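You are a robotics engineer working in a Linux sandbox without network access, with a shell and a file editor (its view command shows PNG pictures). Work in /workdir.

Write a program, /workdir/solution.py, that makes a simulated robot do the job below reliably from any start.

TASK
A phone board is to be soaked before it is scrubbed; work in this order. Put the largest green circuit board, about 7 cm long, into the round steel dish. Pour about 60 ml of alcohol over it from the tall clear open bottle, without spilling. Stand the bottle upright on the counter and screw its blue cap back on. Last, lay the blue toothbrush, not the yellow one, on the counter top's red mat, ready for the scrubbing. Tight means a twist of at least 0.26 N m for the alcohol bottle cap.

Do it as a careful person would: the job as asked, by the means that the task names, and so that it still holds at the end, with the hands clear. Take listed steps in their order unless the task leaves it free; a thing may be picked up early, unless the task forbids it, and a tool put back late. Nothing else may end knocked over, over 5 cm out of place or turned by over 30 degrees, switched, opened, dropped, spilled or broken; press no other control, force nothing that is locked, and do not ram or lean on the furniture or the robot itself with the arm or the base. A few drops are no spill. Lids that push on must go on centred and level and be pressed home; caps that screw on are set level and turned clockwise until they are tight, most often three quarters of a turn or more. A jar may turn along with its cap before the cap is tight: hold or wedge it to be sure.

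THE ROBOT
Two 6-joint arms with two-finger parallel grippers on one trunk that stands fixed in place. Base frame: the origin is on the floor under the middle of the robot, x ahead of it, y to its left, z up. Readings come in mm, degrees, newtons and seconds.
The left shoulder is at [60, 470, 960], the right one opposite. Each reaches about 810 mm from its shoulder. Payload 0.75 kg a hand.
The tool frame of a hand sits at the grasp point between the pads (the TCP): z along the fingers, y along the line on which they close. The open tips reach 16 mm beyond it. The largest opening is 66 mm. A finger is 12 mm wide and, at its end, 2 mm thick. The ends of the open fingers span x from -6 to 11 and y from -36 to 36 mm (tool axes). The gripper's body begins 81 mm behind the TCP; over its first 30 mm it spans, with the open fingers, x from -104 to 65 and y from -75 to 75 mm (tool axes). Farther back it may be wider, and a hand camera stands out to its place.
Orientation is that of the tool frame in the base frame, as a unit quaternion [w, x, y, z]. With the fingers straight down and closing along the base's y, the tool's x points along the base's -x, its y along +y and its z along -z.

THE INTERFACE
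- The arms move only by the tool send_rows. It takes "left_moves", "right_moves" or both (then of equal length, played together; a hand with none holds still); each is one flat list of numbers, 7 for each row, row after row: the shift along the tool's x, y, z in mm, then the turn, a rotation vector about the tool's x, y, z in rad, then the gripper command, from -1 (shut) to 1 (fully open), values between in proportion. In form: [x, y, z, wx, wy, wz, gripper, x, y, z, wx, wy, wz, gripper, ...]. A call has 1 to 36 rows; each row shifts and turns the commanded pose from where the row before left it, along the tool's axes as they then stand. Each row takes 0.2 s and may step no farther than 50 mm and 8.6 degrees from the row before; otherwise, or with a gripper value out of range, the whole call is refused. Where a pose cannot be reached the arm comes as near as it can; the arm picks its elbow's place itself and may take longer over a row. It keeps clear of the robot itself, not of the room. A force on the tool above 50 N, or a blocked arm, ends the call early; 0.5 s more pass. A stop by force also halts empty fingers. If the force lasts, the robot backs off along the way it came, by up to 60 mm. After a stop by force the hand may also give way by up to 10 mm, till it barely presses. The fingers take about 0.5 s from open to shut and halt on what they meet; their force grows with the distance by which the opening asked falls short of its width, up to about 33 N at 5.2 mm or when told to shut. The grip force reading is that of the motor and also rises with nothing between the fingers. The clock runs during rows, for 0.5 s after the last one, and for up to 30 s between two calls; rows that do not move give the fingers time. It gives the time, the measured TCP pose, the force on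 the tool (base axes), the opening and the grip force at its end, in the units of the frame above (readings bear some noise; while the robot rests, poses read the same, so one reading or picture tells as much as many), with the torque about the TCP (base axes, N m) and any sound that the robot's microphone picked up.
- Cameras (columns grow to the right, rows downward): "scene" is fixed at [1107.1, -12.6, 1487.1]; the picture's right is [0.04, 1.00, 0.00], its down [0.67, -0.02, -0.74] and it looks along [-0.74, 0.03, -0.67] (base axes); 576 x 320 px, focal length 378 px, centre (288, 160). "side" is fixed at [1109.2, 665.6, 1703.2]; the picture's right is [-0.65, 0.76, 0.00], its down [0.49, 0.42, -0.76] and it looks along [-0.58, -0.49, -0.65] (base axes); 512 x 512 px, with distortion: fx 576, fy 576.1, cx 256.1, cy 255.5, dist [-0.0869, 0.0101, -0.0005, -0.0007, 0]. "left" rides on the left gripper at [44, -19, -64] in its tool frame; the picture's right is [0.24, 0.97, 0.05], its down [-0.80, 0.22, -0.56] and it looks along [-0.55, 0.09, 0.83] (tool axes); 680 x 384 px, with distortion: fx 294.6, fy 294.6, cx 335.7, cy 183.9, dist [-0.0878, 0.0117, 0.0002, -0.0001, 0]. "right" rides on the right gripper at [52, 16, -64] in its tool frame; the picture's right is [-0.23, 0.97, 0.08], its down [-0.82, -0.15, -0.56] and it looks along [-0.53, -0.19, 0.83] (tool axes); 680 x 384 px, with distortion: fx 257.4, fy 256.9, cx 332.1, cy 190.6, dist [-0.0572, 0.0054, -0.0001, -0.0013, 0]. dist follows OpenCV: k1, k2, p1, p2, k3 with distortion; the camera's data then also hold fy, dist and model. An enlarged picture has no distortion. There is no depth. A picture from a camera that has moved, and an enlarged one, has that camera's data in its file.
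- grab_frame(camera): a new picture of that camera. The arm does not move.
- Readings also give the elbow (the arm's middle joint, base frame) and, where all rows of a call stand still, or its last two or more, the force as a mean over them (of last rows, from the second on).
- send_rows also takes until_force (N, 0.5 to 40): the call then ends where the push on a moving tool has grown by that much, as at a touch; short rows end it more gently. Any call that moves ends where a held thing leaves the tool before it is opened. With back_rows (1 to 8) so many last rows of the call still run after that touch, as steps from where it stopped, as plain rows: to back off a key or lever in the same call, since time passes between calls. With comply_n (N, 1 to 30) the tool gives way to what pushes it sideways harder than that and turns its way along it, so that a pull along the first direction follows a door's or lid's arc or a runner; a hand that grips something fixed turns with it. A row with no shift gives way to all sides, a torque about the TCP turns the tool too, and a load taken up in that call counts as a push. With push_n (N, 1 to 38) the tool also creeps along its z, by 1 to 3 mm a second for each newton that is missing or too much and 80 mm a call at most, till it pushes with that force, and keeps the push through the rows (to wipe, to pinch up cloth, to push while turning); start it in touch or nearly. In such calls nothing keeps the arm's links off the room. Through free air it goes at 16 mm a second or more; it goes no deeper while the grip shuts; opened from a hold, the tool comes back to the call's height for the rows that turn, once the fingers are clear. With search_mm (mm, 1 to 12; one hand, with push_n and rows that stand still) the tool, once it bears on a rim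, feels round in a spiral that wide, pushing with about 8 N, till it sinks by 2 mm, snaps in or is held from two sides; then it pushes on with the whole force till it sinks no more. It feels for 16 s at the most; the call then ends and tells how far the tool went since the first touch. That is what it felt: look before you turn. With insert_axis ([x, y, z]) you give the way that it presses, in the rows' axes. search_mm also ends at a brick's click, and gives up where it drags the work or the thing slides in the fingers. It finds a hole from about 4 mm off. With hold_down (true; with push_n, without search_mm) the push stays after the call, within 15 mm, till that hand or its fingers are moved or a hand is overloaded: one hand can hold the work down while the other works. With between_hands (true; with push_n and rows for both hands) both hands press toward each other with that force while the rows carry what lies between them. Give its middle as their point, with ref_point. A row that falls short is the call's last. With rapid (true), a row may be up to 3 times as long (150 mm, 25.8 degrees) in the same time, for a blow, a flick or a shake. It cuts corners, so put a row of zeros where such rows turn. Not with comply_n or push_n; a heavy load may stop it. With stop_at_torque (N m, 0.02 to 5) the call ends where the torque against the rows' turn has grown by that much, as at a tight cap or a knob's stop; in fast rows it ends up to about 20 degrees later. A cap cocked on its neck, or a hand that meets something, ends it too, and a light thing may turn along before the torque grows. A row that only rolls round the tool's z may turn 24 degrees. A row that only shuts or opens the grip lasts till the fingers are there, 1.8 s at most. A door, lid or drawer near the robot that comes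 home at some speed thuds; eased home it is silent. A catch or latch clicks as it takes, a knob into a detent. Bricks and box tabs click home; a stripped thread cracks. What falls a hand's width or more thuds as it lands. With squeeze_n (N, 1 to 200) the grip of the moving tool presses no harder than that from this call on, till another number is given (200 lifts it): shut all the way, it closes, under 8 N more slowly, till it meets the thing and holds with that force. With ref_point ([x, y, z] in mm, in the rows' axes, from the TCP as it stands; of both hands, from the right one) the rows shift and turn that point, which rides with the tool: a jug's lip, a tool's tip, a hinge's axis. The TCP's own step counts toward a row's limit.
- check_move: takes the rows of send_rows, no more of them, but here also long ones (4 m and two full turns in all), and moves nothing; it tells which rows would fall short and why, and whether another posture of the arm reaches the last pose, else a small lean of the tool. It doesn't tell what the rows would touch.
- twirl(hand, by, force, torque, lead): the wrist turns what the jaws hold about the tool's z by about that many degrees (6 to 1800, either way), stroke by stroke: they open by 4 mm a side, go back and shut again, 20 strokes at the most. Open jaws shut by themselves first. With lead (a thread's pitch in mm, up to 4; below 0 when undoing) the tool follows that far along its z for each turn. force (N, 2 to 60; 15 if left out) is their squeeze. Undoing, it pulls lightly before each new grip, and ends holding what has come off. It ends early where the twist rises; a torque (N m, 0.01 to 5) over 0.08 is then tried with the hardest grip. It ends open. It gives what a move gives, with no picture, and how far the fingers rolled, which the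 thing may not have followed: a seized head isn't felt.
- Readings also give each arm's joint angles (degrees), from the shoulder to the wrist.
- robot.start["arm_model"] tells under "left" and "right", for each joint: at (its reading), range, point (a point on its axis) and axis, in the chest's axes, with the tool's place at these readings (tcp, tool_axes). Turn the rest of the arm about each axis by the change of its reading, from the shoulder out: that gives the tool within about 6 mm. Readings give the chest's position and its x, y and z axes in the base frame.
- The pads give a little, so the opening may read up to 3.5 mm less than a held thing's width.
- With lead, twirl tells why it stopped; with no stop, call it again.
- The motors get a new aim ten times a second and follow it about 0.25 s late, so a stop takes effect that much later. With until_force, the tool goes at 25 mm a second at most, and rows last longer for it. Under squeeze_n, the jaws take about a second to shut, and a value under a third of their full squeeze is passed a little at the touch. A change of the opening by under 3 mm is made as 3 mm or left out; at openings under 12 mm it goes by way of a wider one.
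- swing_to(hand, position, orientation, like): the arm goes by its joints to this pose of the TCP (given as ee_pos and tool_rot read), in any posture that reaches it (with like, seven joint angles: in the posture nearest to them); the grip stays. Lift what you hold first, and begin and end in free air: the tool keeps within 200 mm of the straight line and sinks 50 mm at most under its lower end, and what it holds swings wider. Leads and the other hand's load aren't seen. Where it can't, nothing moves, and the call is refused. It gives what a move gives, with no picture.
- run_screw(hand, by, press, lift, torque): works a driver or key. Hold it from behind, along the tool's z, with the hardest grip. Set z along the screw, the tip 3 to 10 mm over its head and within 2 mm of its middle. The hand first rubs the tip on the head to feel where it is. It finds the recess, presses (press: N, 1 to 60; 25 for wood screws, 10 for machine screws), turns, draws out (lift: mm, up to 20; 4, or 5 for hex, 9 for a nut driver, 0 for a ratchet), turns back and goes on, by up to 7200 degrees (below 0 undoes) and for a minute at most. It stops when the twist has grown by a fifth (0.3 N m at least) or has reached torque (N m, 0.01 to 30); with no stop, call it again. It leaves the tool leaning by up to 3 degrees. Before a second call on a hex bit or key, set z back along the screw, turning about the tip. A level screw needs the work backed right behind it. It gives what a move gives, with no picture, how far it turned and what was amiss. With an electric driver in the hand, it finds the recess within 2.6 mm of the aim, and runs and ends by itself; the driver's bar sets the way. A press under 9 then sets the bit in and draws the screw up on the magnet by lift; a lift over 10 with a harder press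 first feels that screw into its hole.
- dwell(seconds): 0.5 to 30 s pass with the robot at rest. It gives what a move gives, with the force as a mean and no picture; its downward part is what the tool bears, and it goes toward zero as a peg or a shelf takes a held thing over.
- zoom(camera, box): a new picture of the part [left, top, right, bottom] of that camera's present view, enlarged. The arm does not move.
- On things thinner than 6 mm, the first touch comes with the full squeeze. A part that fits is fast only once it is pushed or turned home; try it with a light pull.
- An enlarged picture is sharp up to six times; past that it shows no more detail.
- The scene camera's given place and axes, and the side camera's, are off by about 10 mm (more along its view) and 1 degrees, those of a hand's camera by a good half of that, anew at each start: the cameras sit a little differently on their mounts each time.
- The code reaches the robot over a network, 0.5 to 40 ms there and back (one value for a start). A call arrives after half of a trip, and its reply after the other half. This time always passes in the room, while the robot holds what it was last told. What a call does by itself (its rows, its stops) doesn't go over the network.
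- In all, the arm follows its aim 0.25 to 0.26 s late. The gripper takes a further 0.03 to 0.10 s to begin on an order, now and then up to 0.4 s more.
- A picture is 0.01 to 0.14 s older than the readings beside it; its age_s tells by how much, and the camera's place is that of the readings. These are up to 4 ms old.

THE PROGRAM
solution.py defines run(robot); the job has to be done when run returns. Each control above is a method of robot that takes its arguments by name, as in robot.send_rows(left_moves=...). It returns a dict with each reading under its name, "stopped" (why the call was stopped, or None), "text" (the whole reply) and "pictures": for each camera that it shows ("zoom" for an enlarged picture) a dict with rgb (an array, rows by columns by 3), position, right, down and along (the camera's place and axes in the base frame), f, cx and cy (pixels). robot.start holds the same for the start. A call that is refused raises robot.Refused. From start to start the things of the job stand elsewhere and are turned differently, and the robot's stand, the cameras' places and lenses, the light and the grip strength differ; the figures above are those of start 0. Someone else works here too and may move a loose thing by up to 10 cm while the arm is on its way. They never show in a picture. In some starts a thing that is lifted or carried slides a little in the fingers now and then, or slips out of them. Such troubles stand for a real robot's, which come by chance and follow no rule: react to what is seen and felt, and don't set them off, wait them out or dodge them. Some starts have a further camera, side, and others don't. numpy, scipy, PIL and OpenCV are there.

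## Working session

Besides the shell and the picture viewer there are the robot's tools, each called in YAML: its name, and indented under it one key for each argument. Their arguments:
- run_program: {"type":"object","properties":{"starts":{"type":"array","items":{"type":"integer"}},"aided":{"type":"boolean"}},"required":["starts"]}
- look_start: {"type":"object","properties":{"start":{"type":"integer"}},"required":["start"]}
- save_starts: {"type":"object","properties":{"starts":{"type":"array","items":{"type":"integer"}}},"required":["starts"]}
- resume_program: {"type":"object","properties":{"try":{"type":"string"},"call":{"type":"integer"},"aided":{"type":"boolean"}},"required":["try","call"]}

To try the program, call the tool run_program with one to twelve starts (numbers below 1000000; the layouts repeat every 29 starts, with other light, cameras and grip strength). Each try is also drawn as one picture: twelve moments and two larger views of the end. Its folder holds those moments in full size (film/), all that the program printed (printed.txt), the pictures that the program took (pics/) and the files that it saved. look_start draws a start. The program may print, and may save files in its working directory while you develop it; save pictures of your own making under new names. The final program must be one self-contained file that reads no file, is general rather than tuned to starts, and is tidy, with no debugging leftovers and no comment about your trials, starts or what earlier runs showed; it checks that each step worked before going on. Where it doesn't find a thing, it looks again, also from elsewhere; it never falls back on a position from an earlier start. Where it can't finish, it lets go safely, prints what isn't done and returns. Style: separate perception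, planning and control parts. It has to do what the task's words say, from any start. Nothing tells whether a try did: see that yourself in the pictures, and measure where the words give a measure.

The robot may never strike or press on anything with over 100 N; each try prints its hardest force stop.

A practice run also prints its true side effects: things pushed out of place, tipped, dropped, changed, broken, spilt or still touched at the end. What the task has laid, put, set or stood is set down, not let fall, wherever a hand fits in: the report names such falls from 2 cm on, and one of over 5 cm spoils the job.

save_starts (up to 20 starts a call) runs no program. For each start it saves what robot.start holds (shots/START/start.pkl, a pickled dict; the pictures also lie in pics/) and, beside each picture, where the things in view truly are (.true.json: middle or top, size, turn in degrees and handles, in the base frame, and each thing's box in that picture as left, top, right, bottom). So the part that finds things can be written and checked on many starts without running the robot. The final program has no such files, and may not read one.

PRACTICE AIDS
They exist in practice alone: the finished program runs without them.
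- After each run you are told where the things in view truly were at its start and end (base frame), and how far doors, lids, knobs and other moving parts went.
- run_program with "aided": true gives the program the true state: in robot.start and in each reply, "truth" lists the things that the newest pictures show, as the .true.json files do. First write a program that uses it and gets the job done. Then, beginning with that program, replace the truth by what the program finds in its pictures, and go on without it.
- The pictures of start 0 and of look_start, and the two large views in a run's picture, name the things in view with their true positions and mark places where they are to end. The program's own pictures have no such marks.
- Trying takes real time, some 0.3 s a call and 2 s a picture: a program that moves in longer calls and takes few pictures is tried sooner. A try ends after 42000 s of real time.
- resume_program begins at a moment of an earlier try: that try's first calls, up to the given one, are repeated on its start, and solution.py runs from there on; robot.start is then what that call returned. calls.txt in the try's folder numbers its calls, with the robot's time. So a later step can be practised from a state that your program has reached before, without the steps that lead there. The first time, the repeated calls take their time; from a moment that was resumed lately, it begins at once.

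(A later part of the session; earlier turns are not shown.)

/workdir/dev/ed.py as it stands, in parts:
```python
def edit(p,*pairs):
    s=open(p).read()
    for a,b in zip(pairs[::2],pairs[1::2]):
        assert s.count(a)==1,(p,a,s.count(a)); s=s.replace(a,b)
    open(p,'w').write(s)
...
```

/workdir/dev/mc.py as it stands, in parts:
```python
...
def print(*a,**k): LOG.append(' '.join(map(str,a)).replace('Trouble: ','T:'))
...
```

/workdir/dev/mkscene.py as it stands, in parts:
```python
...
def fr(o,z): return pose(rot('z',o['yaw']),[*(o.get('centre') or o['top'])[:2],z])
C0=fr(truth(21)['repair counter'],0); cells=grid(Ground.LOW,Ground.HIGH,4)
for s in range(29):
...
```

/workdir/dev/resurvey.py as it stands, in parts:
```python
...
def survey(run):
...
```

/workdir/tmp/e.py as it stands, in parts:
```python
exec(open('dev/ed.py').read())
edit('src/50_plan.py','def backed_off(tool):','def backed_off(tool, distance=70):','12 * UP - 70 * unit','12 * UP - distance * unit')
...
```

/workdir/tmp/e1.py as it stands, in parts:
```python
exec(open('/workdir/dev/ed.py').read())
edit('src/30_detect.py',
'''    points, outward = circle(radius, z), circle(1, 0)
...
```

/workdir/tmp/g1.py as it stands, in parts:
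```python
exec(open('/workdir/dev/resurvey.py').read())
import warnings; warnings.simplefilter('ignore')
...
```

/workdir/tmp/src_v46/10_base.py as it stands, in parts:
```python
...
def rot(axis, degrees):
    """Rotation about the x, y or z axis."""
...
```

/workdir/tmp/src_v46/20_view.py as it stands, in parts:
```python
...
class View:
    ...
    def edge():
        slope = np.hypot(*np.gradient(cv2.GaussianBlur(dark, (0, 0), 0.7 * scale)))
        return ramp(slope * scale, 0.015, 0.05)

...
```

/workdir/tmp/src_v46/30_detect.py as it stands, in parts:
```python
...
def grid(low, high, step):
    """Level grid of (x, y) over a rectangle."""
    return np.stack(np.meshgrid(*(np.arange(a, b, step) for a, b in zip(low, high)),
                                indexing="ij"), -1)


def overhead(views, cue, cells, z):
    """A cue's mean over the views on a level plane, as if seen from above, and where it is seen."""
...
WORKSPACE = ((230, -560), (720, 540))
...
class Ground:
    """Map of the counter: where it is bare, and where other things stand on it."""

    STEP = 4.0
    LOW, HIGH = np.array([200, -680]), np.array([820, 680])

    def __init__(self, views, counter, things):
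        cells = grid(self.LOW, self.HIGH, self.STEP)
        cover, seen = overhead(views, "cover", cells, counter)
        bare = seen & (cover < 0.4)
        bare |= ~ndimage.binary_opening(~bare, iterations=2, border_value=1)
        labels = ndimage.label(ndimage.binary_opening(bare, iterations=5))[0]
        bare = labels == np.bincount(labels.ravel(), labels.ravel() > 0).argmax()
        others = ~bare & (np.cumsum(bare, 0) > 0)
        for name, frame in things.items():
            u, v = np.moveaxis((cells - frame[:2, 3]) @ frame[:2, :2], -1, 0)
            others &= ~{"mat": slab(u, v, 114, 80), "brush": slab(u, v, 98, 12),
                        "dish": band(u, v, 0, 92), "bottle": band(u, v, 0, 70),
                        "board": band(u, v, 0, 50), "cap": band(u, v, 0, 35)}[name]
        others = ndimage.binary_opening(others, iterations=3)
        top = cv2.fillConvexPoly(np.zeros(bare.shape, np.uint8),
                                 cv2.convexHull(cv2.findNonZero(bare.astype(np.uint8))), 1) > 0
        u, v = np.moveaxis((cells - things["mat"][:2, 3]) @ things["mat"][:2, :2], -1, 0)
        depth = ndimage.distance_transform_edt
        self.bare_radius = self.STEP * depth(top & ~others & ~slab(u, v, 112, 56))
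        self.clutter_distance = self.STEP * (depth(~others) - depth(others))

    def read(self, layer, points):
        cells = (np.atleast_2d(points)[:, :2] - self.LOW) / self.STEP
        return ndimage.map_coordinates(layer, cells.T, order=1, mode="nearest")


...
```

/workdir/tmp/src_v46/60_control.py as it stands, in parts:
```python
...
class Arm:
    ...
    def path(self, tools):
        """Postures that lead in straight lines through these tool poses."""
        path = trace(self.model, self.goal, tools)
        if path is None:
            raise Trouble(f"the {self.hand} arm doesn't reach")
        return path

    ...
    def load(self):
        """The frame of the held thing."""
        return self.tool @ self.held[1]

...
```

View /workdir/tmp/m.png

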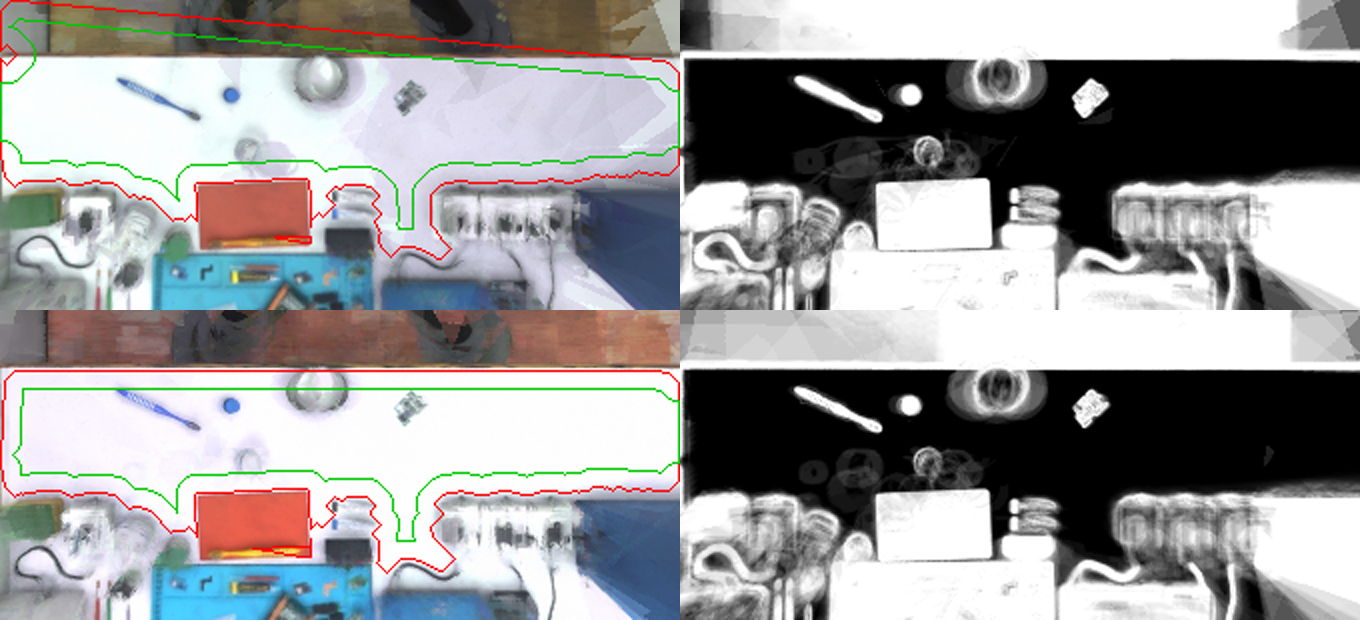

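```bash
cd /workdir && export OMP_NUM_THREADS=1 && grep -n "class Ground" src/*.py && python - <<'E'
exec(open('dev/ed.py').read())
edit('src/30_detect.py',
'''        bare = seen & (cover < 0.4)
        bare |= ~ndimage.binary_opening(~bare, iterations=2, border_value=1)
''','''        bare = seen & (cover < 0.4)
        bare |= ~ndimage.binary_opening(~bare, iterations=2, border_value=1)
        bare &= self.behind_front_edge(cells, cover, seen)
''',
'''    def read(self, layer, points):
''','''    def behind_front_edge(self, cells, cover, seen):
        """Mask of the cells behind the straight line along which the plain top begins."""
        used = seen & (np.abs(cells[..., 1]) < WORKSPACE[1][1])
        lines, edges = np.arange(*self.EDGE_RANGE, self.STEP), []
        for yaw in np.arange(-15, 15, 0.25):
            ahead = cells @ rot("z", yaw)[:2, 0]
            total, count = (np.histogram(ahead[used], lines, weights=layer[used] * 1.0)[0]
                            for layer in (cover, seen))
            drops = np.correlate(total / np.maximum(count, 1), [5, 5, -3, -3, -1, -1, -1, -1])
            edges.append((drops.max(), ahead > lines[drops.argmax() + 2]))
        note("edge", max(e[0] for e in edges))
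        return max(edges, key=lambda edge: edge[0])[1]

    def read(self, layer, points):
''',
'''    STEP = 4.0
''','''    STEP, EDGE_RANGE = 4.0, (204, 460)
''')
E
cat > tmp/g2.py <<'E'
exec(open('/workdir/dev/resurvey.py').read())
import warnings,time; warnings.simplefilter('ignore')
SC=[]
def note(t,*a):
    if t=='edge': SC.append(a[0])
done=set(); out=[]; C={}
for d in ['runs/047_start404']+[os.path.dirname(f) for f in sorted(glob.glob('runs/0[34]*_start*/state_put_board_in_dish.pkl'))[::-1]]:
    s=d.split('start')[1]
    if s in done or not s.isdigit(): continue
    try: V,z,th=survey(d[5:]); G=Ground(V,z,th)
    except Exception as e: print(d,repr(e)[:60]); continue
    done.add(s); cells=grid(G.LOW,G.HIGH,G.STEP); c,seen=overhead(V,'cover',cells,z); m=G.behind_front_edge(cells,c,seen)
    T=[o for f in glob.glob(f'shots/{int(s)%29}/pics/*.true.json') for o in (lambda j:j if isinstance(j,list) else j.get('things',j.get('objects')))(json.load(open(f))) if o['name']=='repair counter'][0]
    p=np.array(T.get('top',T.get('centre')))[:2]; n=rot('z',T['yaw']-90)[:2,0]; dep=(cells-p)@n; mid=abs(cells[...,1])<300
    front=-T['size'][1]/2
    out.append((s,int(s)%29,round(SC[-1],1),round(dep[m&mid].min()-front),round(dep[~m&mid].max()-front),round(dep[(G.bare_radius>38)&mid].min()-front),round(float(c[~m&mid&seen].mean()),2)))
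print(len(out),'start layout score edge_lo edge_hi nearest_spot floor_cover'); A=np.array(out,float); print(A.min(0),A.max(0),np.median(A,0))
for k in (2,5,6): print(sorted(out,key=lambda o:o[k])[:4])
E
time python tmp/g2.py
```

```text
src/30_detect.py:315:class Ground:
68 start layout score edge_lo edge_hi nearest_spot floor_cover
[  0.     0.     6.8  -17.   -17.    17.     0.95] [404.   28.    9.1   4.    0.   40.    1. ] [203.5  13.5   8.2  -9.   -7.   27.    1. ]
[('142', 26, 6.8, -6, -1, 29, 0.99), ('331', 12, 6.9, -9, -7, 26, 0.99), ('316', 26, 7.0, -4, -2, 30, 1.0), ('200', 26, 7.1, -4, -2, 30, 1.0)]
[('218', 15, 8.2, -17, -13, 17, 1.0), ('334', 15, 8.2, -17, -13, 18, 1.0), ('131', 15, 7.9, -17, -13, 18, 1.0), ('322', 3, 7.7, -17, -17, 20, 1.0)]
[('201', 27, 8.5, 4, 0, 40, 0.95), ('143', 27, 7.8, 4, 0, 40, 0.97), ('222', 19, 8.3, -10, -8, 24, 0.98), ('210', 7, 8.2, -3, -3, 32, 0.98)]
real	0m51.065s
user	0m46.033s
sys	0m2.256s
```

```bash
cd /workdir && export OMP_NUM_THREADS=1 && cat tmp/g1.py && python tmp/g1.py 047_start404 046_start334 046_start322; ls src dev; wc -l src/*.py solution.py
```

```text
exec(open('/workdir/dev/resurvey.py').read())
import warnings; warnings.simplefilter('ignore')
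ims=[]
for run in sys.argv[1:]:
    V,z,th=survey(run); G=Ground(V,z,th); cells=grid(G.LOW,G.HIGH,G.STEP)
    c,seen=overhead(V,'cover',cells,z); o=ortho(V,cells,z)
    for lev,col in((1,(255,0,0)),(38,(0,200,0))):
        m=G.bare_radius>lev; o[m&~ndimage.binary_erosion(m)]=col
    ims+=[big(o,2),big((255*c).astype(np.uint8),2)]
    print(run,z)
show(ims,2)
047_start404 768.8798622713236
046_start334 780.4865044427931
046_start322 772.2712504348365
dev:
ba0.py
ba1.py
build.sh
common.py
design.py
e1.py
e10.py
e11.py
e12.py
e2.py
e3.py
e4.py
e5.py
e6.py
e7.py
e8.py
e9.py
ed.py
final.py
fing.py
fing2.py
fit0.py
fr.py
fr2.py
hook.py
k1.py
k2.py
k3.py
k4.py
k5.py
k6.py
l1.py
l2.py
l3.py
lib0.py
lv.py
mc.py
mem.py
mkscene.py
mont.py
odd.py
p1.py
p10.py
p11.py
p12.py
p2.py
p3.py
p4.py
p5.py
p6.py
p7.py
p8.py
p9.py
plat.py
res.py
resurvey.py
st.py
sum.sh
sum2.py
sv.py
t1.py
t2.py
t3.py
t4.py
t5.py
tc.py
tr.py
vol.py
x1.py
x2.py

src:
10_base.py
20_view.py
30_detect.py
40_level.py
50_plan.py
60_control.py
70_job.py
   246 src/10_base.py
   209 src/20_view.py
   385 src/30_detect.py
    69 src/40_level.py
   544 src/50_plan.py
   309 src/60_control.py
   571 src/70_job.py
  2289 solution.py
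  4622 total
```

```bash
cd /workdir && diff -r tmp/src_v46 src
```

```text
diff -r tmp/src_v46/30_detect.py src/30_detect.py
318c318
<     STEP = 4.0
---
>     STEP, EDGE_RANGE = 4.0, (204, 460)
325a326
>         bare &= self.behind_front_edge(cells, cover, seen)
340a342,354
> 
>     def behind_front_edge(self, cells, cover, seen):
>         """Mask of the cells behind the straight line along which the plain top begins."""
>         used = seen & (np.abs(cells[..., 1]) < WORKSPACE[1][1])
>         lines, edges = np.arange(*self.EDGE_RANGE, self.STEP), []
>         for yaw in np.arange(-15, 15, 0.25):
>             ahead = cells @ rot("z", yaw)[:2, 0]
>             total, count = (np.histogram(ahead[used], lines, weights=layer[used] * 1.0)[0]
>                             for layer in (cover, seen))
>             drops = np.correlate(total / np.maximum(count, 1), [5, 5, -3, -3, -1, -1, -1, -1])
>             edges.append((drops.max(), ahead > lines[drops.argmax() + 2]))
>         note("edge", max(e[0] for e in edges))
>         return max(edges, key=lambda edge: edge[0])[1]
```

View /workdir/tmp/m.png

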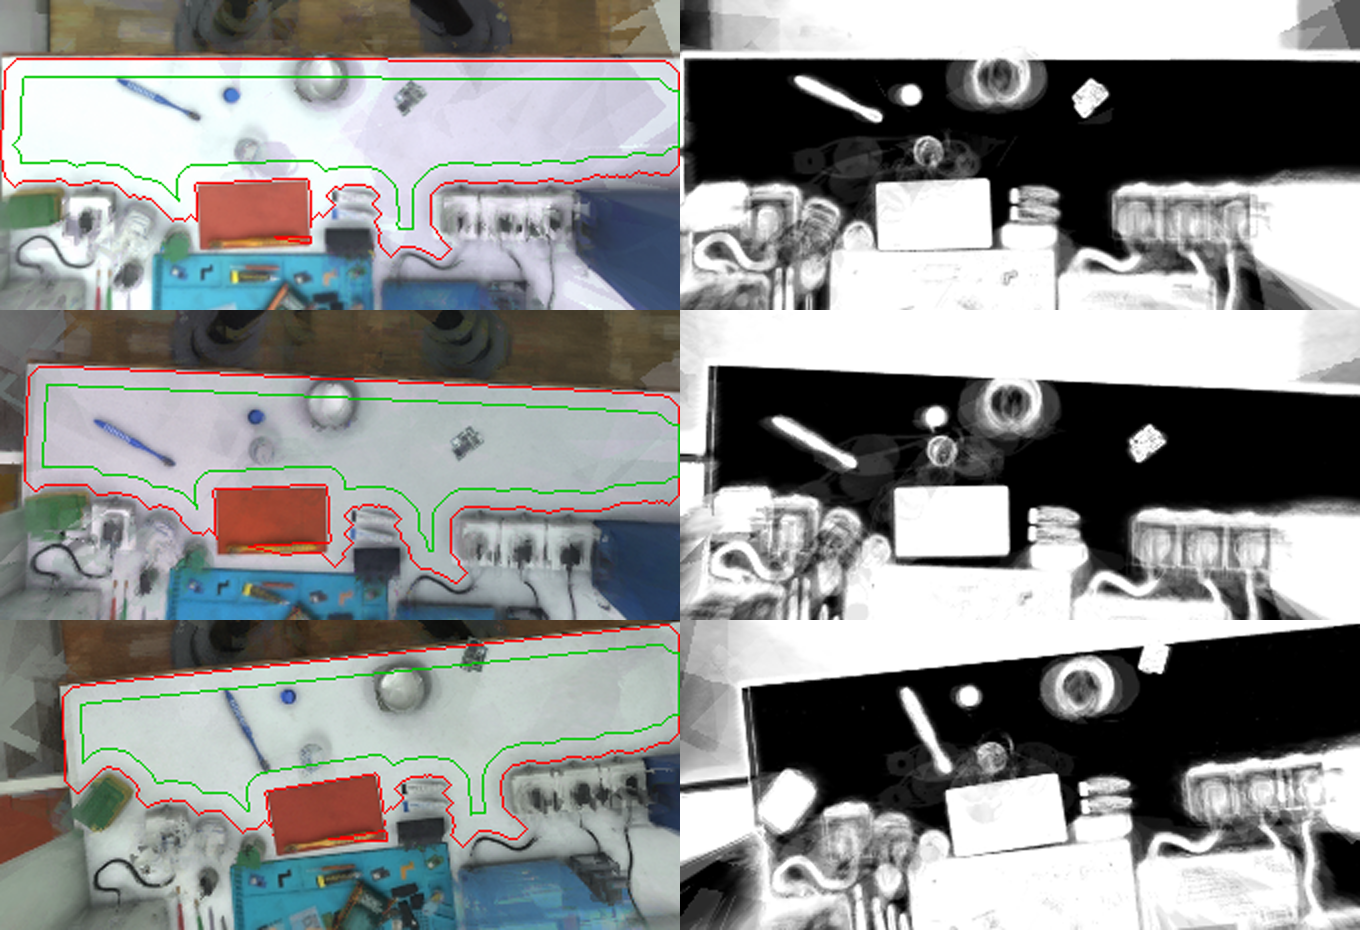

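```bash
cd /workdir && sed -n 305,385p src/30_detect.py
```

```text
    return np.nanmean(red) if np.isfinite(red).sum() > 80 else np.nan


def rough_counter_height(points):
    """The counter lies just under the level at which most feature points gather."""
    levels = np.arange(650, 900, 0.5)
    crowd = np.exp(-0.5 * ((points[:, 2:] - levels) / 2.5) ** 2).sum(0)
    return levels[crowd.argmax()] - 4


class Ground:
    """Map of the counter: where it is bare, and where other things stand on it."""

    STEP, EDGE_RANGE = 4.0, (204, 460)
    LOW, HIGH = np.array([200, -680]), np.array([820, 680])

    def __init__(self, views, counter, things):
        cells = grid(self.LOW, self.HIGH, self.STEP)
        cover, seen = overhead(views, "cover", cells, counter)
        bare = seen & (cover < 0.4)
        bare |= ~ndimage.binary_opening(~bare, iterations=2, border_value=1)
        bare &= self.behind_front_edge(cells, cover, seen)
        labels = ndimage.label(ndimage.binary_opening(bare, iterations=5))[0]
        bare = labels == np.bincount(labels.ravel(), labels.ravel() > 0).argmax()
        others = ~bare & (np.cumsum(bare, 0) > 0)
        for name, frame in things.items():
            u, v = np.moveaxis((cells - frame[:2, 3]) @ frame[:2, :2], -1, 0)
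            others &= ~{"mat": slab(u, v, 114, 80), "brush": slab(u, v, 98, 12),
                        "dish": band(u, v, 0, 92), "bottle": band(u, v, 0, 70),
                        "board": band(u, v, 0, 50), "cap": band(u, v, 0, 35)}[name]
        others = ndimage.binary_opening(others, iterations=3)
        top = cv2.fillConvexPoly(np.zeros(bare.shape, np.uint8),
                                 cv2.convexHull(cv2.findNonZero(bare.astype(np.uint8))), 1) > 0
        u, v = np.moveaxis((cells - things["mat"][:2, 3]) @ things["mat"][:2, :2], -1, 0)
        depth = ndimage.distance_transform_edt
        self.bare_radius = self.STEP * depth(top & ~others & ~slab(u, v, 112, 56))
        self.clutter_distance = self.STEP * (depth(~others) - depth(others))

    def behind_front_edge(self, cells, cover, seen):
        """Mask of the cells behind the straight line along which the plain top begins."""
        used = seen & (np.abs(cells[..., 1]) < WORKSPACE[1][1])
        lines, edges = np.arange(*self.EDGE_RANGE, self.STEP), []
        for yaw in np.arange(-15, 15, 0.25):
            ahead = cells @ rot("z", yaw)[:2, 0]
            total, count = (np.histogram(ahead[used], lines, weights=layer[used] * 1.0)[0]
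                            for layer in (cover, seen))
            drops = np.correlate(total / np.maximum(count, 1), [5, 5, -3, -3, -1, -1, -1, -1])
            edges.append((drops.max(), ahead > lines[drops.argmax() + 2]))
        note("edge", max(e[0] for e in edges))
        return max(edges, key=lambda edge: edge[0])[1]

    def read(self, layer, points):
        cells = (np.atleast_2d(points)[:, :2] - self.LOW) / self.STEP
        return ndimage.map_coordinates(layer, cells.T, order=1, mode="nearest")


@dataclass
class Scene:
    """What is known of the counter and the things of the job."""

    counter: float = None
    ground: Ground = None
    things: dict = field(default_factory=dict)

    def on_counter(self, name):
        return name in self.things and self.things[name][2, 3] < self.counter + 15


def read_scene(views, points):
    """The counter and the things on it, from calibrated views and their feature points."""
    rough = rough_counter_height(points)
    found = {name: locate(name, views, rough, height_doubt=5) for name in LEAST_MATCH}
    things = {name: frame for name, frame in found.items() if frame is not None}
    if "mat" not in things or len(things) < 4:
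        raise Trouble(f"not found: {', '.join(sorted(found.keys() - things.keys()))}")
    counter = np.median([things[name][2, 3] for name in things.keys() - {"mat", "board"}])
    for frame in things.values():
        frame[2, 3] = counter
    return Scene(counter, Ground(views, counter, things), things)
```

```bash
cd /workdir && export OMP_NUM_THREADS=1 && python dev/final.py && cp solution.py tmp/final_v3.py && rm -rf tmp/src_v47 && cp -r src tmp/src_v47 && diff tmp/final_v2.py solution.py; python -c "import ast;ast.parse(open('solution.py').read())"; wc -l solution.py
```

```text
unused top ['run']
unused attrs set()
long [] lines 2302 bytes 106879
[]
766c766
<     STEP = 4.0
---
>     STEP, EDGE_RANGE = 4.0, (204, 460)
773a774
>         bare &= self.behind_front_edge(cells, cover, seen)
788a790,801
> 
>     def behind_front_edge(self, cells, cover, seen):
>         """Mask of the cells behind the straight line along which the plain top begins."""
>         used = seen & (np.abs(cells[..., 1]) < WORKSPACE[1][1])
>         lines, edges = np.arange(*self.EDGE_RANGE, self.STEP), []
>         for yaw in np.arange(-15, 15, 0.25):
>             ahead = cells @ rot("z", yaw)[:2, 0]
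>             total, count = (np.histogram(ahead[used], lines, weights=layer[used] * 1.0)[0]
>                             for layer in (cover, seen))
>             drops = np.correlate(total / np.maximum(count, 1), [5, 5, -3, -3, -1, -1, -1, -1])
>             edges.append((drops.max(), ahead > lines[drops.argmax() + 2]))
>         return max(edges, key=lambda edge: edge[0])[1]
2302 solution.py
```

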